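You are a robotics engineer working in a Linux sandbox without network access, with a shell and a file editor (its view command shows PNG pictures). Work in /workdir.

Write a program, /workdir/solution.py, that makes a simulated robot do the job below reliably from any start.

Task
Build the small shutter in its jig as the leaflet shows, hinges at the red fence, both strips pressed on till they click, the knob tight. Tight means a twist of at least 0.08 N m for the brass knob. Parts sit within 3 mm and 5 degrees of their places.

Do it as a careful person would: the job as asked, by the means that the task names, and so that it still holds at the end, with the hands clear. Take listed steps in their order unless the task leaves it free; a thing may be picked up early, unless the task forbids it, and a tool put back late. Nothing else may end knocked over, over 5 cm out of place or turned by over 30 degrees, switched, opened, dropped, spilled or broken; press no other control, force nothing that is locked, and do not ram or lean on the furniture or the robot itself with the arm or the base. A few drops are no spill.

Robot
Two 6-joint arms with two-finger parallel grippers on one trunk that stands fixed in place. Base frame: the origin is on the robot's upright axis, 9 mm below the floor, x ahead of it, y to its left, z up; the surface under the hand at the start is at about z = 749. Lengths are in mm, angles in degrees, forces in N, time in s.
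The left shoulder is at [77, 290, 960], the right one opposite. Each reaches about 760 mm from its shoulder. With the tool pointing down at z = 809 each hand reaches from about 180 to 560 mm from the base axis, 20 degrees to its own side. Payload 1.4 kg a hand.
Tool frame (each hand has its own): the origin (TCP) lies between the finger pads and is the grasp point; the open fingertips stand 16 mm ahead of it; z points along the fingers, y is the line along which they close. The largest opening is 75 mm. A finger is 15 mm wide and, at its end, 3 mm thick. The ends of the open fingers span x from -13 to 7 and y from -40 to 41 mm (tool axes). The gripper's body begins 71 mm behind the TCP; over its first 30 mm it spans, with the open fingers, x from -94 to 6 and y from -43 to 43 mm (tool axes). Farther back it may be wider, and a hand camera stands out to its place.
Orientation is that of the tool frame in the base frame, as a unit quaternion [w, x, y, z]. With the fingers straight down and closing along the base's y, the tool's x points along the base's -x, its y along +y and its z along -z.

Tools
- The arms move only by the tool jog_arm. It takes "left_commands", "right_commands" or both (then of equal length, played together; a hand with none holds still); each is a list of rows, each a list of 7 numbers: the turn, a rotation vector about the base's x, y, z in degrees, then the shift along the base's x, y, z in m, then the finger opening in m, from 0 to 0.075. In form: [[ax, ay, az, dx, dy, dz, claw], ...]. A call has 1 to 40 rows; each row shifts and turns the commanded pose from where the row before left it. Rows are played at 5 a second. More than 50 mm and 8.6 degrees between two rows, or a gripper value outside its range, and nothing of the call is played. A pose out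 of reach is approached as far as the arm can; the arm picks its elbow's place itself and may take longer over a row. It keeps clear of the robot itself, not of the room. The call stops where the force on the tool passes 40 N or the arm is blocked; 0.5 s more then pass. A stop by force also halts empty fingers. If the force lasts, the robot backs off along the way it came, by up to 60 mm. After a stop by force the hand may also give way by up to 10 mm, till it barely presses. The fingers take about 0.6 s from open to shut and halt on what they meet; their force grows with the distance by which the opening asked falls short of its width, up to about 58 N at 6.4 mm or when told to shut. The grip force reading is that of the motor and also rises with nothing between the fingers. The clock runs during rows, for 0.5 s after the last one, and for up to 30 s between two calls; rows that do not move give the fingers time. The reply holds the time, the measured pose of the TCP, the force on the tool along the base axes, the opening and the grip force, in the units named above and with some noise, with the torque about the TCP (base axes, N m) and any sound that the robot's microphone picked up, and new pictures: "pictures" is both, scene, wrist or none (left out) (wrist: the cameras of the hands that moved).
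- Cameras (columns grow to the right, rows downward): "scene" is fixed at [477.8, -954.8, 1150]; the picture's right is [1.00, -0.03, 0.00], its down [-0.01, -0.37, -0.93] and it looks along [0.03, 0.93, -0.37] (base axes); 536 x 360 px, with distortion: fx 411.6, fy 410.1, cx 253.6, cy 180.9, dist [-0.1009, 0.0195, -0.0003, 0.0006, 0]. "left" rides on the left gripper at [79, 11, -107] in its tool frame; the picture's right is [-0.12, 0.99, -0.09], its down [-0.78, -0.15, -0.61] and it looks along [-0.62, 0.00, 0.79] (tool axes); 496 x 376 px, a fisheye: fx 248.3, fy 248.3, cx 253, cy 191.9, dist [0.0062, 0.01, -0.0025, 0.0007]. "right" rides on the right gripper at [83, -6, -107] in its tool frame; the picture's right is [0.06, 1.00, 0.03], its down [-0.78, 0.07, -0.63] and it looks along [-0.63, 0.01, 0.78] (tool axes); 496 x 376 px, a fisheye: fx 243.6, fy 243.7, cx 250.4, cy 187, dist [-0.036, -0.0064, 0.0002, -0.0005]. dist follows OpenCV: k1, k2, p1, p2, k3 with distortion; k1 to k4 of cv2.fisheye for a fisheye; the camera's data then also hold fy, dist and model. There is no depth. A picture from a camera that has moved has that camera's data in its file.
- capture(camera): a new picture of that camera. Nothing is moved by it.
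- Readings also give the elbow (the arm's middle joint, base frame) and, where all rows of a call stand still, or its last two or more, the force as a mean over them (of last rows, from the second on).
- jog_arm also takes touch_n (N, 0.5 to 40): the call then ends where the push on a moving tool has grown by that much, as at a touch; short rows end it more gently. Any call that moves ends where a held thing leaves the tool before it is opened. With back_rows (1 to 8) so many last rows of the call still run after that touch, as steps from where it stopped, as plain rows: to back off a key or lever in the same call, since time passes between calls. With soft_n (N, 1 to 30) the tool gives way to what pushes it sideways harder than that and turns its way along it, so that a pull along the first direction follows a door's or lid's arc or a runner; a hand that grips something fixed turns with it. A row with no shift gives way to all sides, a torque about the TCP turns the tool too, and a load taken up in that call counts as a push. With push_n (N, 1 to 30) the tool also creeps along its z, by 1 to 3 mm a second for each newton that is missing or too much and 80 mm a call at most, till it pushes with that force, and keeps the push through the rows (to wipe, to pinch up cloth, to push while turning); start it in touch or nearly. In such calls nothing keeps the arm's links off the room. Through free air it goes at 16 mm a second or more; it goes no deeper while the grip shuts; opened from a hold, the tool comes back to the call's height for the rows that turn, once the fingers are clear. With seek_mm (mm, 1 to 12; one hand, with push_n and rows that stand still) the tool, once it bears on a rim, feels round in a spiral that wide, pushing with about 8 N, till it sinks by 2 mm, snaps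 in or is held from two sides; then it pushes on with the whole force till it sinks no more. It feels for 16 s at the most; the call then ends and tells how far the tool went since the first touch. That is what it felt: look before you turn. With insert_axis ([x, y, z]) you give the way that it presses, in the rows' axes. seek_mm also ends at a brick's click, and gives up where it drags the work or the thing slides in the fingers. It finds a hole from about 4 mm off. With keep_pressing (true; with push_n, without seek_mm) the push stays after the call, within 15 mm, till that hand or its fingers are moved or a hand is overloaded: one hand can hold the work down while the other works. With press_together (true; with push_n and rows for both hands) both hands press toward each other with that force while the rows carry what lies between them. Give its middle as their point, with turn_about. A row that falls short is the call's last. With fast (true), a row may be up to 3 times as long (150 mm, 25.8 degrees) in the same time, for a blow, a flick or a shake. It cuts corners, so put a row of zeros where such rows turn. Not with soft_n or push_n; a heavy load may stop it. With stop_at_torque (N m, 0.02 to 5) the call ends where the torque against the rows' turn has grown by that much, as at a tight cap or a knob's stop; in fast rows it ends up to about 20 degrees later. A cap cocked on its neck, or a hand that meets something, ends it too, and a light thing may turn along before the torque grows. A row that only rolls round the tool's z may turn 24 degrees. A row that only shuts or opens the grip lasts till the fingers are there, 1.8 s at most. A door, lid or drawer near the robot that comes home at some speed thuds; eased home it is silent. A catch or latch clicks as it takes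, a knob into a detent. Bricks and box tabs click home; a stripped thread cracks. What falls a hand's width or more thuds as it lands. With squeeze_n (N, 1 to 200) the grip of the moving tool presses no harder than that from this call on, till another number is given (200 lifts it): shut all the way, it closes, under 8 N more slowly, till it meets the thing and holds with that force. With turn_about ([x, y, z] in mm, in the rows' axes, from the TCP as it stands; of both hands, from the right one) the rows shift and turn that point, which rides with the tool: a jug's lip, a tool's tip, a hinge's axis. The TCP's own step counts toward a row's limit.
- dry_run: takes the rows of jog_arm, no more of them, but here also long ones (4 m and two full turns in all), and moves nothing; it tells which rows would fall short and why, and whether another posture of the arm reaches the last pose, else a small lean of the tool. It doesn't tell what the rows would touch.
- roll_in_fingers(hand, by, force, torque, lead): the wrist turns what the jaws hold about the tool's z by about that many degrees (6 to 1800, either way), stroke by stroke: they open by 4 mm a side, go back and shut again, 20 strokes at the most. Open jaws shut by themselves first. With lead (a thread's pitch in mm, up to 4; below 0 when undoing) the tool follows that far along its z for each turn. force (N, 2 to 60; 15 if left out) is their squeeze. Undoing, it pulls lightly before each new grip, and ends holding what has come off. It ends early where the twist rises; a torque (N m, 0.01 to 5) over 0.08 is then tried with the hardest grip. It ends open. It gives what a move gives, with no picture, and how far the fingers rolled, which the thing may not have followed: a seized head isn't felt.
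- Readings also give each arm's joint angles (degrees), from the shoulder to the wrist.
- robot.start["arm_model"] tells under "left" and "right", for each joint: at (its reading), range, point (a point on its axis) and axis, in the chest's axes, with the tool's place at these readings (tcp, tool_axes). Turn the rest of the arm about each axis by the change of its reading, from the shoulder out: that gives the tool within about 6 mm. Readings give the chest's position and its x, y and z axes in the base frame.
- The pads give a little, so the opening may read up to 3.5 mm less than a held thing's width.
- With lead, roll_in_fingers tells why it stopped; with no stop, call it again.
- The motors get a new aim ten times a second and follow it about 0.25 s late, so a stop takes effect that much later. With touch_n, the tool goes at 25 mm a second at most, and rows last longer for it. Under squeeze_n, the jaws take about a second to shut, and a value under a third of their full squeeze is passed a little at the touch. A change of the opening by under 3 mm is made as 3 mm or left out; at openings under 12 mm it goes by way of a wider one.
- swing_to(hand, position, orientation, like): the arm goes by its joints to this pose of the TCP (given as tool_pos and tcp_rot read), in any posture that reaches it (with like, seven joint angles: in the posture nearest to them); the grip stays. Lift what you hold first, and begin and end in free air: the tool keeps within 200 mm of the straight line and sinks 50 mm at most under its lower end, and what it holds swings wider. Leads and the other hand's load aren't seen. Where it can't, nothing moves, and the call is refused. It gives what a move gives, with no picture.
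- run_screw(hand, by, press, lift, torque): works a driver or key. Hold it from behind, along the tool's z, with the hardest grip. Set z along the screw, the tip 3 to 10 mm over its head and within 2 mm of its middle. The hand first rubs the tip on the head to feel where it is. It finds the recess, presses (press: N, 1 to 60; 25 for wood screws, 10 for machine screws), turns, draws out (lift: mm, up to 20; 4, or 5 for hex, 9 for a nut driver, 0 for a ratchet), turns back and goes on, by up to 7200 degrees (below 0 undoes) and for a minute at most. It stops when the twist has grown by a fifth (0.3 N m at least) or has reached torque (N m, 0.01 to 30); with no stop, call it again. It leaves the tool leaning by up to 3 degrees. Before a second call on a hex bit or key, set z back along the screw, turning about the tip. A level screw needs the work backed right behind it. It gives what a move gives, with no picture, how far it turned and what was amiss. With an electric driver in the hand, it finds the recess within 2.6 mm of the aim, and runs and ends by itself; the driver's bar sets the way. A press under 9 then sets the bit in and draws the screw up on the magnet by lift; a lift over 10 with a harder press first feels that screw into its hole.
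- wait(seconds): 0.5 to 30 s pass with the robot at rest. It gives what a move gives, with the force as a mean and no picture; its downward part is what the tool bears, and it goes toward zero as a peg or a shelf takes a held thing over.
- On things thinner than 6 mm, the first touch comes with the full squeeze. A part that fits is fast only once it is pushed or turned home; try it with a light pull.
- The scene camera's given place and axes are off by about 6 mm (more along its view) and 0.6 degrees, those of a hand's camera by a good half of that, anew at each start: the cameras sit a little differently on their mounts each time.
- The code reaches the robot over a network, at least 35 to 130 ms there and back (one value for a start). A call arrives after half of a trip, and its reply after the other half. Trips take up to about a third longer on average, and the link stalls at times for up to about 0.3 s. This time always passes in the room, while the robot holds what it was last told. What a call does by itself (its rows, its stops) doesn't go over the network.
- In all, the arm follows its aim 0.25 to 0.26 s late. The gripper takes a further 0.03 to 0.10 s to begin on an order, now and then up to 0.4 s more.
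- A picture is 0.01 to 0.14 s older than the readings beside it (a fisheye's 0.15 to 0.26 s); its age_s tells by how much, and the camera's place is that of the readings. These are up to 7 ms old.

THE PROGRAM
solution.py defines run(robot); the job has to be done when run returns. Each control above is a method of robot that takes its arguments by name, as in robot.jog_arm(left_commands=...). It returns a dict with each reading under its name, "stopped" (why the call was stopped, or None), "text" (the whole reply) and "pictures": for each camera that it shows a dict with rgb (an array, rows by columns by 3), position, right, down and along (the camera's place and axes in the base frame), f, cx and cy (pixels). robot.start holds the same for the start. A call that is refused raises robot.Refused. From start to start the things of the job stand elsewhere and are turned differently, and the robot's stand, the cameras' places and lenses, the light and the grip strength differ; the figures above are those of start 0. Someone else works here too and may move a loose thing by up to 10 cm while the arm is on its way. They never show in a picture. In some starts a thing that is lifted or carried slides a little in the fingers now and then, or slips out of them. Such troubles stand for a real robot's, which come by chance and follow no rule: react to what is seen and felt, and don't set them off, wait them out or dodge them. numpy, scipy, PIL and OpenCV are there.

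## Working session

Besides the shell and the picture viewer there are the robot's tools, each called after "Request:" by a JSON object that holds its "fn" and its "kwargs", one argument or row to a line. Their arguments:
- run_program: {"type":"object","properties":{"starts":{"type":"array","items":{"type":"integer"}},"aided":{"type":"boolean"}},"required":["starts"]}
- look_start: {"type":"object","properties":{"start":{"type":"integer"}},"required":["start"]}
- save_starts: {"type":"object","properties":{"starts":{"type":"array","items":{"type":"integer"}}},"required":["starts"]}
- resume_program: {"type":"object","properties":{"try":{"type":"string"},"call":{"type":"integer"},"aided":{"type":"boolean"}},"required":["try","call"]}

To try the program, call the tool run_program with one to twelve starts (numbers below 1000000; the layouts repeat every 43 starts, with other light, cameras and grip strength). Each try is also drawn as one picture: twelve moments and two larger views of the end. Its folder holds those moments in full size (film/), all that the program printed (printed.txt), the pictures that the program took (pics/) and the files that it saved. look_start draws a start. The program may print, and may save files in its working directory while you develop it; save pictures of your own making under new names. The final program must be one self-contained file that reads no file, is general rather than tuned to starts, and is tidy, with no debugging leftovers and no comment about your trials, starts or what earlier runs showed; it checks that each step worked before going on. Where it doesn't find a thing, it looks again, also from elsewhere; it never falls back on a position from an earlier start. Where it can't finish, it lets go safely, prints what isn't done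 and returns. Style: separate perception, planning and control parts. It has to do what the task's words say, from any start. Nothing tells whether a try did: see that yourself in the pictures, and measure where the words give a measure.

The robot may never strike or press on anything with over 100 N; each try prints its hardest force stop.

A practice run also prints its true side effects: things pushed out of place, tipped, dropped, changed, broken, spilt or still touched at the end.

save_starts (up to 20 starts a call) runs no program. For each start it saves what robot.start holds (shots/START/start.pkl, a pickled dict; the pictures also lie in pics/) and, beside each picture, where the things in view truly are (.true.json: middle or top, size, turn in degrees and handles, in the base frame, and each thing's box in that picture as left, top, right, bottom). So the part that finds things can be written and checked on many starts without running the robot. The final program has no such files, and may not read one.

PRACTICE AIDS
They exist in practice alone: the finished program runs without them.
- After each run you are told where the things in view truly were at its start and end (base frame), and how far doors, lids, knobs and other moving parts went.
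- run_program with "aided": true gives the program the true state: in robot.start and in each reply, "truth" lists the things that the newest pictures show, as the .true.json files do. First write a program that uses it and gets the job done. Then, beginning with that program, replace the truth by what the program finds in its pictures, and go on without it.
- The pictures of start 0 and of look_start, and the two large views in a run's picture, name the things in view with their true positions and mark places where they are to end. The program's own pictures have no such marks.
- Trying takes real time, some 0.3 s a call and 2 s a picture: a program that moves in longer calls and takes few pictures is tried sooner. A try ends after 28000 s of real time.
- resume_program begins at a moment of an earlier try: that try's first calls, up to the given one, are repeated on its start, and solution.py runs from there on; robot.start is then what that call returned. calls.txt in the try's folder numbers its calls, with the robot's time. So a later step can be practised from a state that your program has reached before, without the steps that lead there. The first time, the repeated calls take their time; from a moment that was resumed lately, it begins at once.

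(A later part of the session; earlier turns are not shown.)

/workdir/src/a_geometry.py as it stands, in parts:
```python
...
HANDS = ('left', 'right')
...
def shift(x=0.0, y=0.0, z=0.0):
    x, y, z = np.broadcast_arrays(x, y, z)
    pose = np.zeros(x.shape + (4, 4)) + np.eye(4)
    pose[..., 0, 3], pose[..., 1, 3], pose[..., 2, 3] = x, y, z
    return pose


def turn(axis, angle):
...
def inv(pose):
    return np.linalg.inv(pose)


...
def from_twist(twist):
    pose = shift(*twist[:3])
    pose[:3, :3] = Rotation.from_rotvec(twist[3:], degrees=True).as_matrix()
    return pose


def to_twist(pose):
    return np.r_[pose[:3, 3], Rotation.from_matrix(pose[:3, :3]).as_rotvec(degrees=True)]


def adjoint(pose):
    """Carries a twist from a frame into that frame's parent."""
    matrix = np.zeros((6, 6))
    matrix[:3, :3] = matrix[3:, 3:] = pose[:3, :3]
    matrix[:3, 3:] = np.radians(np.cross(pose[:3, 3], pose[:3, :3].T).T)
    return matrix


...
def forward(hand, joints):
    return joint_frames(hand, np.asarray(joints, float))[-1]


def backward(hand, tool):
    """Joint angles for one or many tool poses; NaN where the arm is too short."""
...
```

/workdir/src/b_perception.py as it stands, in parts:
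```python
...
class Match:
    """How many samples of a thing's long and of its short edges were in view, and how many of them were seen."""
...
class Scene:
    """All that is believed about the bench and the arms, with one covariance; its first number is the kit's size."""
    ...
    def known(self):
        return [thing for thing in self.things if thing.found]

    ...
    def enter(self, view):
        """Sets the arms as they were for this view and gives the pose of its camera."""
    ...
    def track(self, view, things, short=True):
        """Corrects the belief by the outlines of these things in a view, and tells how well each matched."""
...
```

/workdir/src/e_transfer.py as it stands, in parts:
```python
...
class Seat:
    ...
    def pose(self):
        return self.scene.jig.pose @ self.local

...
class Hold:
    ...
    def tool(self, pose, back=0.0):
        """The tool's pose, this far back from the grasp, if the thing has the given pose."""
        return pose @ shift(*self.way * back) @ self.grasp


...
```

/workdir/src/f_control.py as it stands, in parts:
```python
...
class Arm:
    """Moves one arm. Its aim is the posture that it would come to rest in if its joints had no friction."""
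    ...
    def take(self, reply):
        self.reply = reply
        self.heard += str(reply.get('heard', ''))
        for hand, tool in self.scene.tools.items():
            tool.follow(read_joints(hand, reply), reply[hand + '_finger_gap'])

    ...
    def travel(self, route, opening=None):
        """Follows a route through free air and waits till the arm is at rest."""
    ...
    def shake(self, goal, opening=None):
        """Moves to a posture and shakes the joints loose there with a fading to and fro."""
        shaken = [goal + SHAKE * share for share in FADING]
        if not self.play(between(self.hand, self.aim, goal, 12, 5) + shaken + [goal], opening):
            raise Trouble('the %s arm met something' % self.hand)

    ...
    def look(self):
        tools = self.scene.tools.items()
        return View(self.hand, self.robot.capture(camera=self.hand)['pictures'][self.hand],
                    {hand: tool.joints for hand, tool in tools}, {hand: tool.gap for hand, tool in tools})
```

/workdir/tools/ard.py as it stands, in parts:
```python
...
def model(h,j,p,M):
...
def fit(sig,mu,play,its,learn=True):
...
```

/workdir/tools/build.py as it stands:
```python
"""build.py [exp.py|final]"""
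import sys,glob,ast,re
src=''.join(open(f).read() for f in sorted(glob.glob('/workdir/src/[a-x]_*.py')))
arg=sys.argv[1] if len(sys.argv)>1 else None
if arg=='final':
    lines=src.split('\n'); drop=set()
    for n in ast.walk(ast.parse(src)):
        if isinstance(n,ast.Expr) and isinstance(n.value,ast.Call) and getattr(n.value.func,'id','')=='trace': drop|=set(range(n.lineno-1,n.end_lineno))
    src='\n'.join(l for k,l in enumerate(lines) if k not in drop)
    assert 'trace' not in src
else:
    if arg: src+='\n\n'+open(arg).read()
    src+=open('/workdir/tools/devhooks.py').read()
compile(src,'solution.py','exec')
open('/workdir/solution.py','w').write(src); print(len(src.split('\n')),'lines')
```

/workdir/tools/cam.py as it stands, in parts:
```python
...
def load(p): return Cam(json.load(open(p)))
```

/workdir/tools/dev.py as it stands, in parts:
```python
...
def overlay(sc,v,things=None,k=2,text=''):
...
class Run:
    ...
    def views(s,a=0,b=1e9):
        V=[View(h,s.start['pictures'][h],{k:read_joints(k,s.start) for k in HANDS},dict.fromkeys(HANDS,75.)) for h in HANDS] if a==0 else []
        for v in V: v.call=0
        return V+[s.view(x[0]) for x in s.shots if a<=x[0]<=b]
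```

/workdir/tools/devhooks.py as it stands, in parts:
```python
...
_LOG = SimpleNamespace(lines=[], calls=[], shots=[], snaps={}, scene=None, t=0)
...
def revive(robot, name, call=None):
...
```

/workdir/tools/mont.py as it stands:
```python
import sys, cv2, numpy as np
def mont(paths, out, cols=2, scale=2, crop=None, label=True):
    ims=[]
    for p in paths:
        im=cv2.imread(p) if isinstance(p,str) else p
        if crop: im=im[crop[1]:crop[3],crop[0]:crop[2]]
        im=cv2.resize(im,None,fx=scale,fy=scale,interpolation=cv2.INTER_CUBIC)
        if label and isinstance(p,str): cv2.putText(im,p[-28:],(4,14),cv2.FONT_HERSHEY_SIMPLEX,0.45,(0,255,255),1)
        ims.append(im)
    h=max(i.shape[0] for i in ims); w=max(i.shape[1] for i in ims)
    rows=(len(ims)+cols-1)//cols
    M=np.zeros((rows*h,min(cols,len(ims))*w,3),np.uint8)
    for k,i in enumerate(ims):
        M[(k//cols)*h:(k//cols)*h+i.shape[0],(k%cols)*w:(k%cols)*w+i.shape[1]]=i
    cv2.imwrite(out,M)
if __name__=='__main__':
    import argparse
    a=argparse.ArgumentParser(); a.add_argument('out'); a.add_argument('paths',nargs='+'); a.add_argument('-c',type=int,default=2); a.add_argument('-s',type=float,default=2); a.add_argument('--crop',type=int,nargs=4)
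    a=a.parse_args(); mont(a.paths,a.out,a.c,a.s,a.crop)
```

```bash
cd /workdir && cat > /tmp/b.py <<'E'
__name__='x'
exec(open('/workdir/tools/ard.py').read())
base=np.array([n.startswith(('L0','off','sag','M')) for n in names])
for d in D:
    d['far']=[v for v in d['views'] if v['joints'][2]<51]; d['views']=[v for v in d['views'] if v['joints'][2]>=51]
fit(sig*base,mu,np.full(6,.1),8)
for d in D:
    J=d['jig']@from_twist(np.r_[d['p'][-4:-1],0,0,d['p'][-1]])
    for v in sorted(d['far'],key=lambda v:v['call']):
        s=HANDS.index(v['hand']); T,H,JT=model(v['hand'],v['joints'],d['p'][s*N:s*N+N],d['mount'][v['hand']])
        r=to_twist(inv(T)@J@v['pose']); 
        W=v['info']+1e-4*np.eye(6); C=inv(JT.T@W@JT+np.eye(6)/1.**2); q=C@JT.T@W@r
        F=shift(*(T@inv(d['mount'][v['hand']]))[:3,3])@turn('z',v['joints'][0]); A=adjoint(inv(F)@T)@JT
        print(d['name'],v['call'],v['hand'][0],v['joints'].round().astype(int),'tcp',(A@q)[:3].round(1),'+-',np.sqrt(np.diag(A@C@A.T))[:3].round(1),'q',q.round(1),'%.2f'%v['share'])
E
python3 /tmp/b.py
```

```text
ll 1129 play [0.09 0.05 0.05 0.07 0.06 0.06] views 612
{'L0x': (0.0, 5.8), 'L0y': (0.0, 2.09), 'L0z': (0.0, 1.78), 'L0rx': (0.0, 0.15), 'L0ry': (-0.98, 0.25), 'L0rz': (0.0, 0.38), 'off1': (0.0, 0.94), 'off2': (0.0, 0.26), 'off3': (0.0, 0.21), 'off4': (0.0, 2.21), 'off5': (0.0, 1.48), 'off6': (0.0, 2.04), 'sag2': (0.05, 0.01), 'sag3': (0.05, 0.01), 'sag4': (0.31, 0.08), 'sag5': (0.52, 0.09), 'sag6': (1.19, 0.5), 'back4': (0.04, 0.02), 'back5': (0.07, 0.02), 'back6': (0.01, 0.03), 'Mx': (0.0, 0.28), 'My': (0.0, 0.38), 'Mz': (0.0, 0.47), 'Mrx': (0.0, 0.1), 'Mrz': (0.0, 0.07)}
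6_start0 48 r [13 62 44 82  2 -3] tcp [ 0.6 -1.   0.2] +- [0.7 0.7 1. ] q [-0.1 -0.  -0.  -0.1 -0.   0. ] 0.76
6_start0 51 r [14 63 49 76  2 -3] tcp [ 0.5 -0.3 -0.1] +- [0.7 0.7 0.9] q [ 0.  -0.  -0.  -0.1  0.1  0. ] 0.84
6_start0 59 r [ 25  63  44  69  -7 110] tcp [-0.2 -0.5  0.1] +- [2.6 3.  5.2] q [ 0.  -0.  -0.1  0.1  0.2 -0.2] 0.69
6_start0 67 r [ 26  65  50  60  -8 110] tcp [0.2 0.6 0.8] +- [0.5 1.  0.9] q [ 0.   0.1 -0.4  0.3 -0.1 -0.1] 0.71
6_start0 72 r [ 25  67  23  84  -8 110] tcp [-1.1  4.2  0.1] +- [0.2 0.5 0.4] q [ 0.4 -0.1  0.1  0.1 -0.1  0.1] 0.87
6_start0 87 r [ 10  66  37  65 -26 -68] tcp [-0.1 -1.5  0.2] +- [0.3 0.7 0.7] q [-0.2 -0.   0.   0.  -0.   0. ] 0.72
6_start0 95 r [  8  71  27  78  -8 107] tcp [-3.7  8.2 -2.5] +- [0.3 0.5 0.7] q [ 0.8 -0.   0.5  0.2 -0.1 -0. ] 0.84
6_start0 100 r [  7  69  38  68  -7 107] tcp [-0.3  1.3  0.3] +- [0.3 0.4 0.7] q [ 0.1  0.1 -0.2  0.3  0.   0.1] 0.86
6_start0 173 l [-55  67  37  59 -24 -57] tcp [-0.  -1.2 -1.3] +- [0.2 0.3 0.3] q [-0.1 -0.2  0.7 -0.5 -0.1 -0. ] 0.79
6_start0 176 l [-55  67  43  53 -23 -57] tcp [-0.  -1.7 -0.9] +- [0.2 0.3 0.3] q [-0.2 -0.   0.2 -0.2  0.1  0. ] 0.81
6_start0 181 l [-55  67  29  64 -23 -56] tcp [-0.1 -1.4 -0.5] +- [0.2 0.2 0.3] q [-0.1 -0.4  1.  -0.6 -0.  -0.1] 0.78
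6_start0 188 r [69 68 27 62 33 56] tcp [-0.2 -0.4 -1.3] +- [0.2 0.5 0.5] q [-0.   0.2 -0.1  0.   0.1 -0.2] 0.82
6_start0 191 r [70 67 34 55 34 56] tcp [-0.   0.5  0.5] +- [0.2 0.7 0.5] q [ 0.   0.  -0.2  0.2 -0.1 -0.1] 0.83
6_start0 207 r [69 66 43 46 33 56] tcp [ 0.4  2.  -0.3] +- [0.3 0.6 0.4] q [ 0.2  0.2 -0.4  0.2 -0.1 -0. ] 0.77
6_start1 31 l [-28  65  38  42   2   0] tcp [-0.2 -0.1  0.5] +- [0.8 1.3 1.1] q [-0.  -0.1  0.1 -0.  -0.  -0.1] 0.89
6_start1 33 l [-28  68  47  29   1   1] tcp [-0.1 -1.2  1. ] +- [0.8 0.9 0.6] q [-0.2 -0.2  0.2 -0.1 -0.3 -0.2] 0.76
6_start1 76 r [ 52  58  40  76  -7 -44] tcp [-0.1 -0.1 -0.1] +- [0.3 0.4 0.4] q [ 0.   0.1 -0.1  0.1  0.   0. ] 0.85
6_start1 90 r [ 33  66  42  47 -30 -58] tcp [ 0.2 -0.7  0.3] +- [0.3 0.6 0.6] q [-0.1  0.1 -0.3  0.2  0.   0.1] 0.84
6_start1 107 r [ 33  71  43  41 -30 -59] tcp [0.6 0.1 0.6] +- [0.3 0.5 0.5] q [-0.   0.2 -0.5  0.3 -0.1 -0. ] 0.83
6_start1 112 r [ 34  68  25  60 -31 -59] tcp [ 1.1 -0.5 -1.4] +- [0.2 0.4 0.5] q [-0.1  0.5 -0.7  0.1 -0.2 -0.1] 0.88
6_start1 141 l [-13  71  28  65  13  57] tcp [ 1.8  6.4 -2. ] +- [0.2 0.3 0.7] q [ 0.7  0.6 -0.8 -0.1  0.2  0. ] 0.73
6_start1 145 l [-14  70  38  57  13  58] tcp [-1.7  1.6 -1.7] +- [0.2 0.3 0.5] q [ 0.2 -0.1  0.5 -0.1  0.1  0.1] 0.68
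6_start1 155 l [-43  59  47  64 -15 -49] tcp [-0.9  0.8  1.2] +- [0.3 0.3 0.4] q [ 0.1 -0.7  1.  -0.5  0.1  0.2] 0.82
6_start1 158 l [-45  70  32  72 -20 -50] tcp [-1.1 -0.3  0.4] +- [0.2 0.3 0.3] q [-0.  -0.6  1.1 -0.5  0.1  0.1] 0.82
6_start1 163 l [-45  68  37  68 -21 -50] tcp [-0.4 -1.   2.3] +- [0.2 0.3 0.3] q [-0.1 -0.6  0.8 -0.3 -0.   0.2] 0.82
6_start1 177 l [-45  67  44  62 -21 -50] tcp [-0.2 -0.9  0.7] +- [0.2 0.3 0.3] q [-0.1 -0.3  0.4 -0.2  0.1  0.1] 0.81
6_start1 182 l [-45  67  24  79 -21 -50] tcp [ 0.3  2.  -0.1] +- [0.2 0.2 0.4] q [ 0.3 -0.   0.1 -0.2  0.1  0.2] 0.74
6_start1 198 l [-37  73  26  81  -4 -45] tcp [ 0.9  7.2 -2.3] +- [0.2 0.2 0.3] q [ 0.9  0.6 -0.6  0.   0.3  0.4] 0.74
6_start2 26 l [ 10  44  47  74  16 -15] tcp [ 0.1 -1.3 -0.2] +- [1.  1.9 1.8] q [-0.2  0.   0.  -0.1 -0.  -0.1] 0.91
6_start2 47 r [ 20  61  45  33  -9 -10] tcp [-0.4  0.3  1.1] +- [0.9 1.1 1.3] q [ 0.  -0.2  0.2 -0.  -0.1 -0.1] 0.74
6_start2 49 r [ 21  66  51  24  -9 -10] tcp [-0.2  1.4  0. ] +- [0.9 1.1 1.2] q [ 0.1 -0.2  0.4 -0.3 -0.2 -0.1] 0.80
6_start2 56 r [47 62 50 31 -9 -9] tcp [-0.5  3.  -0.2] +- [0.5 0.7 0.5] q [ 0.3 -0.1  0.1  0.   0.   0.2] 0.79
6_start2 93 l [-36  77  20  55 -36 -72] tcp [ 0.4  4.3 -1.5] +- [0.2 0.7 0.6] q [ 0.4  0.4 -0.3 -0.2 -0.1  0.1] 0.92
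6_start2 98 l [-37  75  37  44 -37 -73] tcp [ 0.4  0.7 -0.4] +- [0.3 0.5 0.4] q [-0.  -0.   0.3 -0.4 -0.3 -0. ] 0.81
6_start2 129 r [42 43 33 77  3 18] tcp [0.7 2.1 0.3] +- [0.6 1.1 0.7] q [ 0.3 -0.   0.  -0.2  0.1  0.3] 0.88
6_start2 160 r [ 39  57  48  61 -25  55] tcp [-0.4  1.3  0.3] +- [0.4 0.6 0.6] q [ 0.1 -0.4  0.6 -0.5 -0.   0.2] 0.84
6_start2 175 l [42 62 41 74 30 86] tcp [-0.   0.   0.3] +- [0.6 2.4 1.3] q [ 0.1 -0.   0.   0.1  0.2  0.2] 0.82
6_start2 177 l [43 65 50 62 31 86] tcp [-0.5 -0.6 -0. ] +- [1.2 3.4 1.6] q [-0.  -0.   0.   0.1  0.2  0.1] 0.89
6_start2 188 l [-28  66  38  63 -24 -59] tcp [-0.4  1.5 -0. ] +- [0.2 0.4 0.5] q [ 0.1 -0.3  0.6 -0.4 -0.1  0.1] 0.81
6_start2 191 r [ 13  61  29  79 -10  20] tcp [-1.6  0.4  2.3] +- [0.7 0.7 1.5] q [ 0.1 -0.4  0.2  0.3  0.2  0.2] 0.86
6_start2 195 l [-29  74  34  61 -26 -60] tcp [-0.5  0.1 -0. ] +- [0.2 0.3 0.3] q [-0.  -0.3  0.7 -0.4 -0.2  0.1] 0.79
6_start2 200 l [-29  74  29  67 -26 -60] tcp [-0.7  0.4  0.2] +- [0.2 0.3 0.2] q [ 0.  -0.7  1.4 -0.8 -0.1  0.1] 0.78
6_start2 216 l [-35  72  34  82 -17 111] tcp [-0.8  2.   0.3] +- [0.2 0.3 0.4] q [ 0.2 -0.2  0.4 -0.1  0.1  0.2] 0.76
6_start2 224 l [-36  64  42  81 -21 111] tcp [-0.2  1.3  0.1] +- [0.2 0.3 0.3] q [ 0.2  0.  -0.1  0.1  0.1 -0. ] 0.80
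6_start2 237 l [-18  77  17  84  -2 -52] tcp [2.9 2.  0.3] +- [0.1 0.2 0.2] q [ 0.2  0.5 -1.1 -0.   0.   0.1] 0.74
6_start3 20 r [ 13  47  35  75 -14  24] tcp [ 0.7 -0.7  0.5] +- [1.1 1.9 1.9] q [-0.1 -0.  -0.1 -0.1  0.1  0.1] 0.78
6_start3 38 r [39 60 48 64  5 25] tcp [ 0.1  0.4 -0.1] +- [0.5 0.7 0.5] q [ 0.   0.1 -0.2  0.2 -0.   0. ] 0.83
6_start3 47 l [-34  55  46  74   1 -50] tcp [ -4.4 -12.4  -1.2] +- [0.5 0.8 0.6] q [-1.4 -0.5  1.2 -0.1  0.3 -0.2] 0.82
6_start3 89 r [  5  63  38  78 -14   5] tcp [-0.  -1.   0.8] +- [0.4 0.6 1.1] q [-0.1  0.1 -0.3  0.3  0.1  0.1] 0.76
6_start3 91 r [  6  66  47  66 -14   6] tcp [-0.6 -0.3 -0.5] +- [0.5 0.7 1. ] q [-0.   0.2 -0.3  0.3 -0.  -0. ] 0.84
6_start3 97 r [  4  66  41  75   2 110] tcp [-0.2  1.8  0.8] +- [0.5 0.8 1.2] q [ 0.2  0.  -0.2  0.2  0.   0. ] 0.80
6_start3 103 r [ 10  60  45  64 -15 -63] tcp [ 0.1 -0.9 -0.9] +- [0.5 0.6 1. ] q [-0.1  0.2 -0.1  0.  -0.   0.1] 0.84
6_start3 115 r [ 30  63  46  60 -15 -58] tcp [ 0.2 -0.6 -0.1] +- [0.3 0.4 0.7] q [-0.1  0.2 -0.3  0.2 -0.  -0.2] 0.83
6_start3 134 r [ 30  61  33  70 -14 -58] tcp [0.6 1.  0.5] +- [0.3 0.4 0.5] q [ 0.1  0.1 -0.3  0.1 -0.1 -0. ] 0.80
6_start3 177 l [-60  67  42  45 -32 -56] tcp [-0.2 -0.5 -0.9] +- [0.2 0.3 0.2] q [-0.1 -0.3  0.8 -0.7 -0.1  0.2] 0.85
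6_start3 187 l [-60  67  35  52 -32 -56] tcp [-0.9 -1.2 -1.8] +- [0.2 0.2 0.3] q [-0.2 -0.5  1.4 -0.8 -0.1 -0. ] 0.81
6_start3 218 r [ 12  68  44  80 -22   7] tcp [ 0.3 -0.   0.5] +- [0.2 0.2 0.4] q [ 0.  -0.3  0.3 -0.3  0.1  0.1] 0.70
6_start3 226 r [ 12  59  47  83 -22   9] tcp [0.5 1.3 0.1] +- [0.3 0.2 0.4] q [ 0.2  0.  -0.1 -0.1 -0.  -0. ] 0.68
6_start4 97 l [-43  58  48  72  -3 -40] tcp [0.5 0.7 0.4] +- [0.3 0.3 0.6] q [ 0.1  0.2 -0.4  0.2 -0.   0.1] 0.71
6_start4 109 l [-43  60  37  82  -3 -40] tcp [-0.4  0.3 -0.7] +- [0.2 0.3 0.3] q [ 0.  -0.2  0.5 -0.3 -0.1  0. ] 0.76
6_start4 120 l [-11  63  35  75   5  57] tcp [-0.3  0.6  0.1] +- [0.9 2.9 2.1] q [-0.  -0.   0.   0.1 -0.3  0. ] 0.82
6_start4 122 l [-10  69  31  64  12  55] tcp [-0.4 -2.9  0.9] +- [0.6 2.  1.4] q [-0.4 -0.2  0.2  0.  -0.2  0.1] 0.77
6_start4 124 l [-10  70  39  56  12  54] tcp [ 0.4 -2.   1. ] +- [0.9 3.9 1.7] q [-0.2 -0.1  0.  -0.  -0.1 -0. ] 0.78
6_start4 140 r [43 57 48 75 -1 46] tcp [-0.3  0.9 -0.3] +- [0.3 0.3 0.6] q [ 0.1 -0.1  0.3 -0.2  0.   0.1] 0.68
6_start4 166 r [51 64 29 77  4 33] tcp [ 0.7 -1.9 -2.2] +- [0.4 1.1 1.2] q [-0.1  0.2  0.  -0.2  0.3  0.1] 0.69
6_start4 191 r [55 65 35 71  6 37] tcp [0.2 0.2 1.1] +- [0.4 0.5 1. ] q [-0.1 -0.1 -0.   0.  -0.3 -0. ] 0.78
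6_start4 193 r [55 66 41 64  6 38] tcp [0.1 1.8 1.4] +- [0.4 0.5 1. ] q [ 0.1 -0.1 -0.1  0.2 -0.2  0. ] 0.80
6_start4 215 r [58 64 36 63 12 40] tcp [ 0.1 -0.4  1.4] +- [0.7 2.4 1.8] q [-0.1 -0.2 -0.   0.1 -0.2  0. ] 0.78
6_start4 217 r [58 64 46 54 12 40] tcp [1.5 0.5 1.9] +- [1.  2.5 1.9] q [-0.  -0.2 -0.1 -0.1 -0.2  0.1] 0.79
6_start5 31 l [-53  68  32  57 -10 -55] tcp [ 0.4  0.3 -0.1] +- [0.7 1.4 1.3] q [ 0.   0.   0.  -0.1  0.  -0. ] 0.83
6_start5 33 l [-53  68  38  51 -10 -55] tcp [0.7 0.8 0.4] +- [0.7 1.3 1. ] q [ 0.   0.  -0.1 -0.1 -0.1 -0.1] 0.81
6_start5 73 r [ 17  65  41  71 -21 -72] tcp [ 0.1 -2.8 -0.4] +- [0.4 0.8 0.7] q [-0.4  0.   0.1 -0.1 -0.3 -0.2] 0.78
6_start5 81 r [ 15  69  31  82  -1 103] tcp [-0.1  1.2 -0.4] +- [0.3 0.6 0.8] q [ 0.2 -0.   0.1 -0.1  0.1 -0.1] 0.86
6_start5 85 r [ 15  68  42  72  -1 104] tcp [-0.4 -0.2 -2.9] +- [0.3 0.3 0.6] q [ 0.   0.3  0.1 -0.2  0.2 -0.1] 0.93
6_start5 136 l [17 72 19 71 14 65] tcp [-4.2 -2.6 -3.4] +- [0.9 2.6 3.1] q [-0.3  0.1  0.5  0.8 -0.2  0.8] 0.75
6_start5 141 l [18 71 37 55 14 65] tcp [-0.1 -1.1  2.1] +- [2.1 3.4 3.3] q [-0.2 -0.3  0.   0.2 -0.4  0.3] 0.74
6_start5 151 l [21 61 40 69  7 71] tcp [-0.2  0.1 -0.1] +- [0.8 3.2 3.1] q [ 0.   0.1 -0.1  0.2  0.1  0. ] 0.85
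6_start5 153 l [21 64 51 56  7 71] tcp [-0.2 -0.8  1.4] +- [1.3 3.9 2.9] q [-0.2 -0.2 -0.   0.2 -0.3 -0.1] 0.82
6_start5 161 l [-50  61  43  67  -8 -55] tcp [0.5 0.7 0.5] +- [0.3 0.3 0.6] q [ 0.1 -0.2  0.3 -0.3 -0.1  0.1] 0.80
6_start5 168 l [-51  68  36  71 -10 -56] tcp [ 0.1 -0.  -0.1] +- [0.2 0.3 0.4] q [-0.  -0.2  0.4 -0.3 -0.   0.1] 0.79
6_start5 171 l [-51  69  40  65 -10 -56] tcp [0.9 0.1 0.1] +- [0.2 0.3 0.3] q [ 0.   0.1 -0.3 -0.   0.   0.1] 0.81
6_start5 176 l [-51  68  28  77 -10 -56] tcp [-0.   0.1  0.6] +- [0.2 0.3 0.4] q [ 0.  -0.3  0.5 -0.3 -0.   0. ] 0.73
6_start6 53 r [ 36  60  48  69  -9 -57] tcp [-0.1 -0.5 -1.5] +- [0.7 1.3 0.9] q [-0.1  0.3 -0.3  0.1 -0.1 -0.1] 0.68
6_start6 68 r [ 36  60  32  82  -7 -56] tcp [ 3.2  0.3 -4.4] +- [0.4 0.7 0.7] q [-0.1  1.  -1.  -0.2 -0.4 -0.4] 0.77
6_start6 88 l [-59  69  42  32 -14 -41] tcp [ 0.4  1.9 -0.7] +- [0.4 0.7 0.6] q [ 0.1  0.1  0.1 -0.3 -0.2 -0.1] 0.62
6_start6 105 l [-58  69  27  48 -16 -38] tcp [ 1.3 -0.9  0.1] +- [0.4 0.7 0.8] q [-0.2  0.1 -0.1 -0.3 -0.3  0.2] 0.74
6_start6 107 l [-58  73  33  39 -17 -39] tcp [ 1.   1.5 -0.4] +- [0.3 0.6 0.6] q [ 0.1  0.2 -0.2 -0.3 -0.3 -0. ] 0.64
6_start6 203 l [-59  65  45  58 -15 -53] tcp [ 1.4  0.7 -0.2] +- [0.2 0.3 0.3] q [ 0.   0.3 -0.6  0.1 -0.1  0.1] 0.61
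6_start6 208 l [-59  65  30  73 -15 -53] tcp [ 1.3  0.8 -0.4] +- [0.2 0.3 0.4] q [-0.   0.5 -0.8  0.2 -0.3 -0. ] 0.63
6_start7 148 r [ 19  60  45  72 -11 101] tcp [ 0.3 -0.7  1.1] +- [0.3 0.4 0.8] q [-0.1 -0.1  0.  -0.   0.   0. ] 0.75
6_start7 176 r [55 55 49 76 -2 61] tcp [ 0.6 -0.2  0.4] +- [0.3 0.5 1. ] q [-0.   0.2 -0.5  0.3  0.   0. ] 0.78
6_start7 226 r [  70   65   30   82    8 -103] tcp [-0.2 -0.9  0.8] +- [0.3 0.6 0.8] q [-0.1 -0.2  0.2 -0.  -0.  -0.1] 0.80
6_start7 229 r [  71   66   43   69    8 -103] tcp [ 0.8 -0.5  2.3] +- [1.  0.8 1.9] q [-0.1 -0.5  0.5 -0.4 -0.3 -0.1] 0.81
_start10 24 r [ 13  48  34  75 -14  25] tcp [ 0.7  0.7 -0.1] +- [2.  3.  3.3] q [ 0.1  0.1 -0.  -0.2 -0.1  0. ] 0.89
_start10 105 r [  7  58  42  80   0 -80] tcp [-0.2 -1.5 -0.4] +- [0.6 1.  1.6] q [-0.2  0.   0.  -0.  -0.2  0. ] 0.82
_start10 132 r [ 29  58  39  82   2 -43] tcp [ 0.3 -0.3  0.1] +- [0.3 0.4 0.4] q [ 0.   0.3 -0.5  0.3  0.2  0. ] 0.79
_start10 147 l [-32  59  46  78  -4 -13] tcp [-0.1  1.2  0.4] +- [0.3 0.3 0.6] q [ 0.2 -0.  -0.   0.1 -0.  -0. ] 0.75
_start10 158 l [-34  65  47  73  -9 -16] tcp [ 0.9 -0.2 -0.6] +- [0.3 0.2 0.5] q [ 0.  -0.1  0.3 -0.5  0.3  0.2] 0.71
_start10 163 l [-34  63  41  81 -10 -16] tcp [ 2.  -0.5 -1.5] +- [0.2 0.2 0.3] q [-0.   0.6 -0.8  0.   0.1  0. ] 0.74
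_start10 177 l [-17  46  41  79 -29  68] tcp [ 2.2 -2.9 -1.8] +- [1.1 3.  5.3] q [-0.4  0.3  0.  -0.3 -0.2  0.3] 0.75
_start10 197 l [-68  58  50  48 -33 -44] tcp [-0.7  0.7 -0.4] +- [0.3 0.3 0.3] q [ 0.1 -0.3  0.6 -0.4  0.   0.2] 0.85
_start10 203 l [-69  63  46  49 -35 -44] tcp [-0.5 -0.5 -0.4] +- [0.3 0.3 0.3] q [-0.  -0.2  0.4 -0.2  0.1  0.2] 0.83
_start10 212 l [-69  64  33  60 -35 -44] tcp [ 2.2  0.7 -1.1] +- [0.2 0.3 0.3] q [ 0.1  0.9 -1.5  0.4  0.2  0.2] 0.78
_start10 288 l [-58  65  44  50 -25 -35] tcp [ 0.5 -0.  -0.2] +- [0.2 0.2 0.1] q [ 0.   0.1 -0.2  0.   0.2  0.1] 0.80
_start10 293 l [-59  64  32  61 -25 -35] tcp [ 3.4  2.  -1.9] +- [0.2 0.2 0.3] q [ 0.3  1.3 -2.1  0.5  0.3  0.1] 0.79
_start10 323 l [-57  62  31  67 -27 -34] tcp [ 3.3  0.8 -1.7] +- [0.3 0.3 0.3] q [ 0.2  1.2 -2.   0.4  0.4  0.1] 0.79
_start10 344 l [-51  61  49  55 -16 -31] tcp [-0.1 -0.5 -0.3] +- [0.2 0.1 0.1] q [-0.  -0.   0.1 -0.1  0.1  0.1] 0.78
_start10 349 l [-51  60  34  70 -16 -31] tcp [ 2.9  0.6 -1.5] +- [0.2 0.3 0.2] q [ 0.1  1.3 -2.2  0.7  0.3  0. ] 0.77
_start10 371 l [-51  63  46  61 -23 -30] tcp [ 0.5 -0.9 -0.5] +- [0.2 0.1 0.1] q [-0.1  0.1 -0.2 -0.  -0.   0. ] 0.81
_start10 376 l [-52  65  28  75 -23 -30] tcp [ 4.3  1.2 -2.8] +- [0.2 0.2 0.2] q [ 0.3  2.3 -3.9  1.3  0.5  0.1] 0.81
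_start10 402 l [-51  59  33  80 -26 -28] tcp [ 2.5 -0.1 -1.8] +- [0.2 0.3 0.2] q [ 0.   1.2 -2.   0.7  0.2 -0.1] 0.78
_start10 461 l [-47  59  36  80 -32 -24] tcp [ 2.3 -1.3 -2.1] +- [0.2 0.3 0.3] q [-0.1  1.2 -1.7  0.6  0.  -0.2] 0.85
_start10 517 r [ 25  52  49  73  -8 -47] tcp [ 0.4 -1.  -1.1] +- [0.3 0.3 0.4] q [-0.2  0.3 -0.3  0.1 -0.4 -0.1] 0.84
_start11 28 l [19 48 33 74 12 30] tcp [ 0.3  0.1 -0.1] +- [1.9 2.6 4.5] q [ 0.   0.  -0.  -0.1 -0.  -0.1] 0.90
_start11 49 l [-31  54  45  69  -3 -37] tcp [ 0.1 -0.   0.2] +- [0.5 0.8 0.6] q [ 0.  -0.1  0.1 -0.1  0.   0. ] 0.92
_start11 76 l [-48  67  31  49 -26 -57] tcp [-0.   1.3  0.4] +- [0.3 0.6 0.7] q [ 0.1  0.  -0.1  0.1  0.  -0. ] 0.86
_start11 81 l [-48  67  47  35 -26 -57] tcp [ 0.4 -0.2 -0.6] +- [0.2 0.4 0.4] q [ 0.   0.5 -1.   0.7  0.1 -0.1] 0.75
_start11 133 l [-17  44  45  77 -28  68] tcp [-0.8  1.1  0.1] +- [0.9 1.8 1.6] q [ 0.1 -0.   0.1  0.1 -0.2  0.1] 0.83
_start11 210 l [-42  61  41  60 -18 -45] tcp [0.3 0.8 0.5] +- [0.2 0.2 0.3] q [ 0.1 -0.1  0.2 -0.2  0.1  0. ] 0.75
_start11 225 l [-40  63  47  55 -15 -44] tcp [ 0.7 -1.1  0.8] +- [0.2 0.2 0.2] q [-0.1 -0.  -0.1 -0.  -0.1 -0.1] 0.82
_start11 230 l [-40  65  26  74 -15 -44] tcp [0.3 0.6 0.8] +- [0.2 0.3 0.3] q [ 0.1 -0.2  0.1 -0.1 -0.1 -0.1] 0.76
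_start11 258 l [-38  60  31  74 -15 -41] tcp [ 0.1 -0.2  0.7] +- [0.2 0.3 0.3] q [-0.1 -0.  -0.1  0.1 -0.1 -0.2] 0.76
_start11 288 l [-36  56  38  74 -16 -40] tcp [ 0.2 -0.8  1. ] +- [0.2 0.3 0.2] q [-0.1  0.  -0.3  0.2 -0.  -0.2] 0.77
_start11 320 l [-33  60  31  83 -10 -38] tcp [0.1 0.4 0.9] +- [0.2 0.3 0.2] q [ 0.1  0.1 -0.4  0.3  0.  -0. ] 0.76
_start11 380 l [-29  58  44  78 -16 -34] tcp [-0.5 -0.5  0.7] +- [0.2 0.2 0.2] q [-0.1 -0.1  0.1  0.1 -0.2 -0.1] 0.78
_start11 404 l [-29  61  39  84 -22 -35] tcp [ 0.8 -1.2  0.8] +- [0.2 0.2 0.2] q [-0.2  0.1 -0.3  0.1 -0.2 -0.1] 0.79
_start11 431 l [-28  59  46  82 -26 -33] tcp [ 0.7  0.4 -0.2] +- [0.2 0.2 0.2] q [ 0.   0.2 -0.3  0.1 -0.1 -0. ] 0.82
_start11 570 r [15 56 48 61  4 21] tcp [-4.   1.3 -2.8] +- [0.8 0.4 1. ] q [ 0.   0.   0.6  0.3 -0.5 -0.2] 0.77
_start11 580 r [ 51  57  48  64  -8 -47] tcp [-1.1 -1.1  1.8] +- [0.4 0.6 0.5] q [-0.1 -0.1 -0.2  0.5  0.2  0. ] 0.69
_start11 600 r [ 51  57  37  73  -9 -47] tcp [-2.5  0.9 -0.4] +- [0.3 0.5 0.4] q [ 0.  -0.4  0.9 -0.  -0.2  0. ] 0.63
_start11 634 r [ 26  67  41  44 -40 -66] tcp [-4.5  1.6 -2.4] +- [0.6 0.5 0.3] q [ 0.1 -0.2  0.6  0.7 -0.2 -0.5] 0.75
_start11 644 r [ 26  65  37  51 -41 -67] tcp [-6.   2.6 -4.7] +- [0.4 0.5 0.4] q [ 0.2 -0.5  1.8  0.  -0.2 -0.2] 0.61
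_start12 67 l [-28  54  44  72   1 -35] tcp [0.6 1.1 0.4] +- [0.5 0.8 0.6] q [ 0.2  0.  -0.2  0.   0.1  0.1] 0.84
_start12 96 l [-42  53  47  75  10  41] tcp [ 1.2  0.5 -0.4] +- [0.3 0.5 0.5] q [ 0.1  0.2 -0.3 -0.1  0.   0.1] 0.78
_start12 118 l [-55  71  31  38 -21 -44] tcp [1.3 2.8 1.5] +- [0.2 0.5 0.4] q [ 0.2  0.2 -0.6 -0.  -0.1  0.3] 0.82
_start12 140 l [-55  73  24  44 -21 -44] tcp [1.1 2.2 0.2] +- [0.2 0.5 0.5] q [ 0.2  0.3 -0.4 -0.2 -0.1  0.3] 0.84
_start12 182 l [-54  71  41  29 -20 -43] tcp [1.4 3.  0.6] +- [0.2 0.4 0.3] q [ 0.3  0.3 -0.7  0.1  0.2  0.2] 0.75
_start12 283 l [-53  67  48  25 -18 -41] tcp [1.8 3.2 0.8] +- [0.2 0.4 0.3] q [ 0.3  0.4 -0.8  0.2  0.   0.3] 0.77
_start12 299 l [-54  65  41  35 -18 -41] tcp [1.6 1.4 0.1] +- [0.3 0.6 0.5] q [ 0.1  0.4 -0.6 -0.   0.   0.3] 0.88
_start12 323 l [-55  74  34  35 -22 -39] tcp [1.6 3.1 0.6] +- [0.2 0.4 0.3] q [ 0.3  0.5 -1.   0.2  0.   0.4] 0.78
_start15 14 r [ 13  47  34  75 -14  25] tcp [-1.7 -0.7  0.4] +- [0.6 1.6 0.7] q [-0.2 -0.2  0.3  0.2 -0.3 -0.1] 0.77
_start15 31 r [ 4 56 48 53  6 19] tcp [ 0.4 -1.5 -0.7] +- [0.8 0.8 1.5] q [-0.1  0.1 -0.1 -0.1  0.2  0. ] 0.91
_start15 45 r [-14  56  50  79   4 -15] tcp [ 0.5 -1.3  0. ] +- [0.9 0.9 1.5] q [-0.1 -0.   0.  -0.1  0.3  0.1] 0.83
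_start15 70 r [ 10  62  32  77  -9 111] tcp [-3.  -3.2  0.2] +- [0.3 0.4 0.3] q [-0.4 -0.4  0.7  0.4 -0.2  0. ] 0.90
_start15 82 r [ -7  68  39  58 -35 -66] tcp [-2.6 -4.3 -0.6] +- [0.3 0.8 0.7] q [-0.4 -0.4  0.8  0.1  0.  -0.1] 0.70
_start15 91 r [ -6  70  23  77  -8 109] tcp [-5.4 -6.8 -1. ] +- [0.2 0.7 0.7] q [-0.7 -0.6  1.2  0.8  0.2 -0.2] 0.81
_start15 96 r [ -5  68  42  59  -8 110] tcp [-1.7 -1.4  0. ] +- [0.3 0.4 0.5] q [-0.1 -0.3  0.5  0.1  0.2 -0.1] 0.89
_start15 178 l [-33  57  44  60  -7 -23] tcp [-0.3 -0.4 -0.7] +- [0.3 0.2 0.4] q [-0.   0.   0.   0.   0.1 -0. ] 0.75
_start15 352 l [-4 65 47 25 16 51] tcp [0.  0.  0.7] +- [1.  3.4 2.8] q [ 0.  -0.1 -0.1  0.1  0.2  0.2] 0.79
8_start9 22 r [ 19  46  47  68 -11   8] tcp [ 0.2 -1.2  0.6] +- [0.7 2.2 1. ] q [-0.1 -0.1  0.1 -0.1 -0.  -0. ] 0.89
8_start9 108 r [ 42  65  33  58  -6 -45] tcp [ 0.2 -0.9 -1.3] +- [0.2 0.6 0.8] q [-0.1  0.1  0.1 -0.2  0.1 -0.1] 0.93
8_start9 113 r [ 42  67  44  45  -6 -45] tcp [ 0.5  0.1 -0.2] +- [0.2 0.4 0.5] q [ 0.  -0.1  0.3 -0.4 -0.  -0. ] 0.85
8_start9 162 r [60 59 39 74  7 47] tcp [-0.4 -1.4  0.7] +- [0.3 0.4 0.8] q [-0.2 -0.1  0.1  0.1 -0.2 -0.1] 0.77
8_start9 187 r [64 60 39 68 15 49] tcp [-0.2 -0.3  1. ] +- [0.3 0.4 0.7] q [-0.1 -0.2  0.1  0.  -0.1 -0.1] 0.78
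8_start9 196 r [64 66 35 72  8 51] tcp [-0.4  1.8  0.5] +- [0.3 0.6 0.8] q [ 0.2  0.2 -0.5  0.5  0.1  0. ] 0.82
8_start9 198 r [63 66 41 66  8 51] tcp [-0.5  0.4  1. ] +- [0.3 0.5 0.6] q [ 0.   0.  -0.3  0.4 -0.1  0. ] 0.83
8_start9 223 r [68 68 22 77 16 54] tcp [-0.2 -0.1  1. ] +- [0.2 0.5 0.8] q [-0.1 -0.  -0.2  0.2 -0.2 -0.1] 0.84
8_start9 227 r [68 64 44 59 16 54] tcp [0.4 1.4 0.8] +- [0.4 0.6 0.6] q [ 0.1  0.2 -0.6  0.5 -0.1  0.1] 0.82
```

```bash
cd /workdir && sed -n 88,102p runs/026_start0/calls.txt | cut -c1-150; cat > exp/stale.py <<'E'
def run(robot):
    log = _pk.load(open('/workdir/runs/026_start0/log.pkl', 'rb')); Scene(log['start'])
    name, kw, _ = log['calls'][93]
    r = robot.jog_arm(**kw); print(r['time_s'], r['right_joint angles'], r['right_tool_pos']); ims = []
    def shot(tag):
        p = robot.capture(camera='right')['pictures']['right']; g = cv2.cvtColor(p['rgb'], cv2.COLOR_RGB2GRAY); ims.append(g)
        f = cv2.calcOpticalFlowFarneback(ims[0], g, None, .5, 3, 25, 5, 7, 1.5, 0)
        print(tag, p.get('age_s'), p['position'], [np.median(f[a:a + 60, b:b + 60].reshape(-1, 2), 0).round(1) for a, b in ((40, 120), (40, 320), (130, 60), (130, 380))])
    shot('a'); shot('b')
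    r = robot.wait(seconds=2); shot('wait'); print(r['right_joint angles'])
    arm = Arm(robot, _LOG.scene, 'right'); arm.take(r); arm.aim = arm.tool.joints; arm.opening = kw['right_commands'][-1][-1] * 1000
    j = arm.tool.joints
    for k in range(2):
        arm.shake(j); shot('shake'); print(arm.reply['right_joint angles'])
E
python3 tools/build.py exp/stale.py; python3 - <<'E'
import pickle
l=pickle.load(open('/workdir/runs/026_start0/log.pkl','rb'))
for k in range(91,100): print(k+1,l['calls'][k][0],len(l['calls'][k][1].get('right_commands',[])),l['calls'][k][2].get('right_joint angles'),l['calls'][k][2].get('time_s'))
E
```

```text
88 191.8 s jog_arm
89 194.4 s jog_arm
90 197.1 s jog_arm
91 199.7 s jog_arm
92 201.4 s jog_arm
93 203.6 s jog_arm
94 209.5 s jog_arm
95 209.7 s capture
96 213.1 s jog_arm
97 215.7 s jog_arm
98 218.3 s jog_arm
99 221.0 s jog_arm
100 221.1 s capture
101 223.9 s jog_arm
102 226.7 s jog_arm
2457 lines
92 jog_arm 2 [10.2, 68.7, 0.0, 43.7, 55.9, 63.7, -68.0] 201.4
93 jog_arm 8 [10.2, 67.7, 0.0, 38.4, 61.8, 63.6, -68.1] 203.6
94 jog_arm 26 [8.2, 71.0, 0.0, 26.6, 78.3, 82.3, 107.0] 209.5
95 capture 0 None None
96 jog_arm 13 [7.4, 70.9, 0.0, 36.4, 69.4, 82.8, 107.2] 213.1
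97 jog_arm 10 [7.4, 69.7, 0.0, 37.7, 68.5, 82.6, 107.3] 215.7
98 jog_arm 10 [7.3, 69.6, 0.0, 38.1, 68.1, 82.5, 107.3] 218.3
99 jog_arm 10 [7.4, 68.9, 0.0, 37.7, 68.3, 82.5, 107.3] 221.0
100 capture 0 None None
```

Request:
{"fn": "resume_program", "kwargs": {
  "try": "026_start0",
  "call": 93,
  "aided": true
}}

```text
start 0: the program ran to its end; ended at 218 s after 9 calls; force stops 0; side effects: none; picture: runs/032_start0/film.png
truly, at the start (base frame, mm): hinged stile middle [452.0, -217.0, 766.0], turned 15.0 degrees; studded stile middle [525.0, -274.0, 771.0], turned 17.0 degrees; cross rail middle [399.0, 507.0, 756.0], turned 117.0 degrees; cross rail middle [598.0, 373.0, 756.0], turned 50.0 degrees; louver slat middle [307.0, 419.0, 768.0], turned -82.0 degrees; louver slat middle [311.0, 390.0, 768.0], turned -82.0 degrees; louver slat middle [315.0, 361.0, 768.0], turned -82.0 degrees; louver slat middle [320.0, 332.0, 768.0], turned -82.0 degrees; louver slat middle [324.0, 303.0, 768.0], turned -82.0 degrees; louver slat middle [328.0, 274.0, 768.0], turned -82.0 degrees; louver slat middle [333.0, 246.0, 768.0], turned -82.0 degrees; louver slat middle [337.0, 217.0, 768.0], turned -82.0 degrees; two-hole strip middle [508.0, -460.0, 765.0], turned -180.0 degrees; three-hole strip middle [502.0, -386.0, 765.0], turned 7.0 degrees; brass knob middle [632.0, -160.0, 761.0], turned 42.0 degrees; strip rest middle [504.0, -422.0, 755.0], turned -86.0 degrees
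truly, at the end (base frame, mm): hinged stile middle [520.0, 10.0, 775.0], turned -84.0 degrees; studded stile middle [594.0, -162.0, 771.0], turned 81.0 degrees; cross rail middle [399.0, 507.0, 756.0], turned 117.0 degrees; cross rail middle [598.0, 373.0, 756.0], turned 50.0 degrees; louver slat middle [307.0, 419.0, 768.0], turned -82.0 degrees; louver slat middle [311.0, 390.0, 768.0], turned -82.0 degrees; louver slat middle [315.0, 361.0, 768.0], turned -82.0 degrees; louver slat middle [320.0, 332.0, 768.0], turned -82.0 degrees; louver slat middle [324.0, 303.0, 768.0], turned -82.0 degrees; louver slat middle [328.0, 274.0, 768.0], turned -82.0 degrees; louver slat middle [333.0, 246.0, 768.0], turned -82.0 degrees; louver slat middle [337.0, 217.0, 768.0], turned -82.0 degrees; two-hole strip middle [508.0, -460.0, 765.0], turned -180.0 degrees; three-hole strip middle [502.0, -386.0, 765.0], turned 7.0 degrees; brass knob middle [510.0, -333.0, 761.0], turned 93.0 degrees; slat rack middle [322.0, 318.0, 757.0], turned -82.0 degrees
209.5 [8.2, 70.8, 0.0, 26.5, 78.2, 82.1, 106.9] [595.9, -157.4, 844.1]
a 0.179 [595.3 -91.4 961.3] [array([0., 0.], dtype=float32), array([0., 0.], dtype=float32), array([-0., -0.], dtype=float32), array([-0., -0.], dtype=float32)]
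b 0.17 [595.3 -91.4 961.2] [array([-0.3,  0.1], dtype=float32), array([-0.,  0.], dtype=float32), array([-0.2,  0.1], dtype=float32), array([-0.2, -0. ], dtype=float32)]
wait 0.17 [595.3 -91.4 961.2] [array([-0.3,  0.1], dtype=float32), array([-0., -0.], dtype=float32), array([-0.2,  0.1], dtype=float32), array([-0.1, -0. ], dtype=float32)]
[8.1, 70.8, 0.0, 26.5, 78.2, 82.1, 106.9]
shake 0.179 [597.5 -92.2 955.2] [array([-2.2,  0.1], dtype=float32), array([0., 0.], dtype=float32), array([-0.2,  0.8], dtype=float32), array([ 1.7, -0.4], dtype=float32)]
[8.0, 72.8, 0.0, 23.5, 79.8, 82.4, 107.3]
shake 0.159 [596.7 -92.4 951.6] [array([-1.6, -0.6], dtype=float32), array([0., 0.], dtype=float32), array([-0.5,  1.7], dtype=float32), array([1.2, 0. ], dtype=float32)]
[8.0, 72.8, 0.0, 24.7, 79.2, 82.3, 107.1]
calls 9 pics 5 cpu 0
```

```bash
cd /workdir && cat > exp/stale.py <<'E'
def run(robot):
    log = _pk.load(open('/workdir/runs/026_start0/log.pkl', 'rb'))
    scene, arms, survey = revive(robot, '026_start0', 94)
    name, kw, _ = log['calls'][93]
    arm = arms['right']; r = robot.jog_arm(**kw); arm.take(r); arm.aim = arm.tool.joints; arm.opening = 75
    T = forward('right', arm.tool.joints); u = turn('z', 8)[:3, 0]
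    for d, z in [(0, 0), (3, 0), (7, 0), (12, 0), (20, 0), (30, 0), (45, 0), (65, 0), (65, -30), (45, -30), (25, -30), (10, -30), (0, -30), (-5, -30), (0, -15), (0, 0)]:
        arm.travel([backward('right', shift(*(-d * u + [0, 0, z])) @ T)]); robot.wait(seconds=0.5); arm.look()
E
python3 tools/build.py exp/stale.py
```

```text
2451 lines
```

Request:
{"fn": "resume_program", "kwargs": {
  "try": "026_start0",
  "call": 93
}}

```text
start 0: the program ran to its end; ended at 252 s after 49 calls; force stops 0; side effects: none; picture: runs/033_start0/film.png
truly, at the start (base frame, mm): hinged stile middle [452.0, -217.0, 766.0], turned 15.0 degrees; studded stile middle [525.0, -274.0, 771.0], turned 17.0 degrees; cross rail middle [399.0, 507.0, 756.0], turned 117.0 degrees; cross rail middle [598.0, 373.0, 756.0], turned 50.0 degrees; louver slat middle [307.0, 419.0, 768.0], turned -82.0 degrees; louver slat middle [311.0, 390.0, 768.0], turned -82.0 degrees; louver slat middle [315.0, 361.0, 768.0], turned -82.0 degrees; louver slat middle [320.0, 332.0, 768.0], turned -82.0 degrees; louver slat middle [324.0, 303.0, 768.0], turned -82.0 degrees; louver slat middle [328.0, 274.0, 768.0], turned -82.0 degrees; louver slat middle [333.0, 246.0, 768.0], turned -82.0 degrees; louver slat middle [337.0, 217.0, 768.0], turned -82.0 degrees; two-hole strip middle [508.0, -460.0, 765.0], turned -180.0 degrees; three-hole strip middle [502.0, -386.0, 765.0], turned 7.0 degrees; brass knob middle [632.0, -160.0, 761.0], turned 42.0 degrees; strip rest middle [504.0, -422.0, 755.0], turned -86.0 degrees
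truly, at the end (base frame, mm): hinged stile middle [520.0, 10.0, 775.0], turned -84.0 degrees; studded stile middle [594.0, -162.0, 771.0], turned 81.0 degrees; cross rail middle [399.0, 507.0, 756.0], turned 117.0 degrees; cross rail middle [598.0, 373.0, 756.0], turned 50.0 degrees; louver slat middle [307.0, 419.0, 768.0], turned -82.0 degrees; louver slat middle [311.0, 390.0, 768.0], turned -82.0 degrees; louver slat middle [315.0, 361.0, 768.0], turned -82.0 degrees; louver slat middle [320.0, 332.0, 768.0], turned -82.0 degrees; louver slat middle [324.0, 303.0, 768.0], turned -82.0 degrees; louver slat middle [328.0, 274.0, 768.0], turned -82.0 degrees; louver slat middle [333.0, 246.0, 768.0], turned -82.0 degrees; louver slat middle [337.0, 217.0, 768.0], turned -82.0 degrees; two-hole strip middle [508.0, -460.0, 765.0], turned -180.0 degrees; three-hole strip middle [502.0, -386.0, 765.0], turned 7.0 degrees; brass knob middle [510.0, -333.0, 761.0], turned 93.0 degrees; slat rack middle [322.0, 318.0, 757.0], turned -82.0 degrees
calls 49 pics 16 cpu 0
```

```bash
cd /workdir && cat > /tmp/c.py <<'E'
exec(open('/workdir/tools/dev.py').read())
R=Run('033_start0'); R0=Run('026_start0'); ims=[]
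for v in R.views(1):
    sc=R0.scene(95); cam=sc.cameras['right']; tool=sc.tools['right']; sc.enter(v); was=cam.pose.copy(); tip=inv(cam.pose)@tool.pose
    sc.doubt[:]=0; things=[t for t in sc.known() if t.kind=='jig' or t.parent is sc.jig and t.kind!='leaflet']
    for it in range(2):
        sc.doubt[cam.block,cam.block]=np.diag([4,4,4,.25,.25,.25])**2
        m=sum(sc.track(v,things).values(),Match())
    F=shift(*tool.pose[:3,3])@turn('z',8)
    print(v.joints['right'].round(1),'%d/%d'%(m.seen,m.total),to_twist(inv(F)@cam.pose@inv(was)@F).round(1))
    if len(ims)<1 or v.call==25: ims.append(overlay(sc,v,things,1.5))
mont(ims,'/workdir/view/o.png',2,1)
E
rm -f view/o.png; python3 /tmp/c.py
```

```text
[  8.3  70.7  26.9  78.   -8.  106.8] 249/306 [-3.3  6.6 -2.   0.1  0.3  0.6]
[  8.4  69.8  31.2  76.   -8.  106.9] 246/298 [-1.3  2.6 -1.2  0.1  0.2  0.3]
[  8.4  67.1  35.6  73.8  -8.  106.9] 234/295 [-0.6  1.9 -0.6  0.1  0.1  0.2]
[  8.3  64.7  40.6  71.4  -8.  106.9] 233/284 [-0.1  1.7 -0.8  0.1  0.2  0.2]
[  8.2  60.8  48.   67.8  -8.  106.9] 227/277 [-0.1  2.  -0.8 -0.   0.2  0.2]
[  8.2  57.4  54.5  64.6  -8.  106.9] 222/278 [ 0.1  1.6 -1.   0.   0.2  0.1]
[  8.3  52.9  62.9  60.8  -8.  106.9] 227/263 [ 0.1  1.4 -1.1  0.   0.3  0.1]
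[  8.2  47.6  72.3  56.6  -8.  106.9] 227/259 [-0.1  1.6 -0.8  0.   0.3  0.1]
[  8.2  48.4  74.8  51.5  -8.  107. ] 214/248 [ 0.4  1.5  0.2 -0.1  0.2  0.1]
[  8.2  53.2  67.   54.9  -8.  107. ] 212/249 [ 0.2  1.6 -0.1 -0.   0.2  0.1]
[  8.2  59.3  55.2  60.7  -8.  107. ] 220/264 [ 0.3  1.7  0.4 -0.   0.1  0.2]
[  8.2  64.5  45.3  65.4  -8.  107. ] 239/279 [0.4 1.7 0.5 0.  0.  0.2]
[  8.3  69.6  35.1  70.4  -8.  107. ] 245/289 [-0.1  1.3  0.4  0.   0.   0.2]
[  8.   73.2  27.8  74.1  -8.  107. ] 246/290 [-3.   3.9 -1.7  0.1  0.3  0.4]
[  8.1  72.2  29.9  74.7  -8.  107. ] 240/289 [-2.   3.1 -1.8  0.1  0.2  0.3]
[  8.   71.5  27.7  77.6  -8.  107. ] 245/295 [-3.   4.  -2.5  0.1  0.3  0.4]
```

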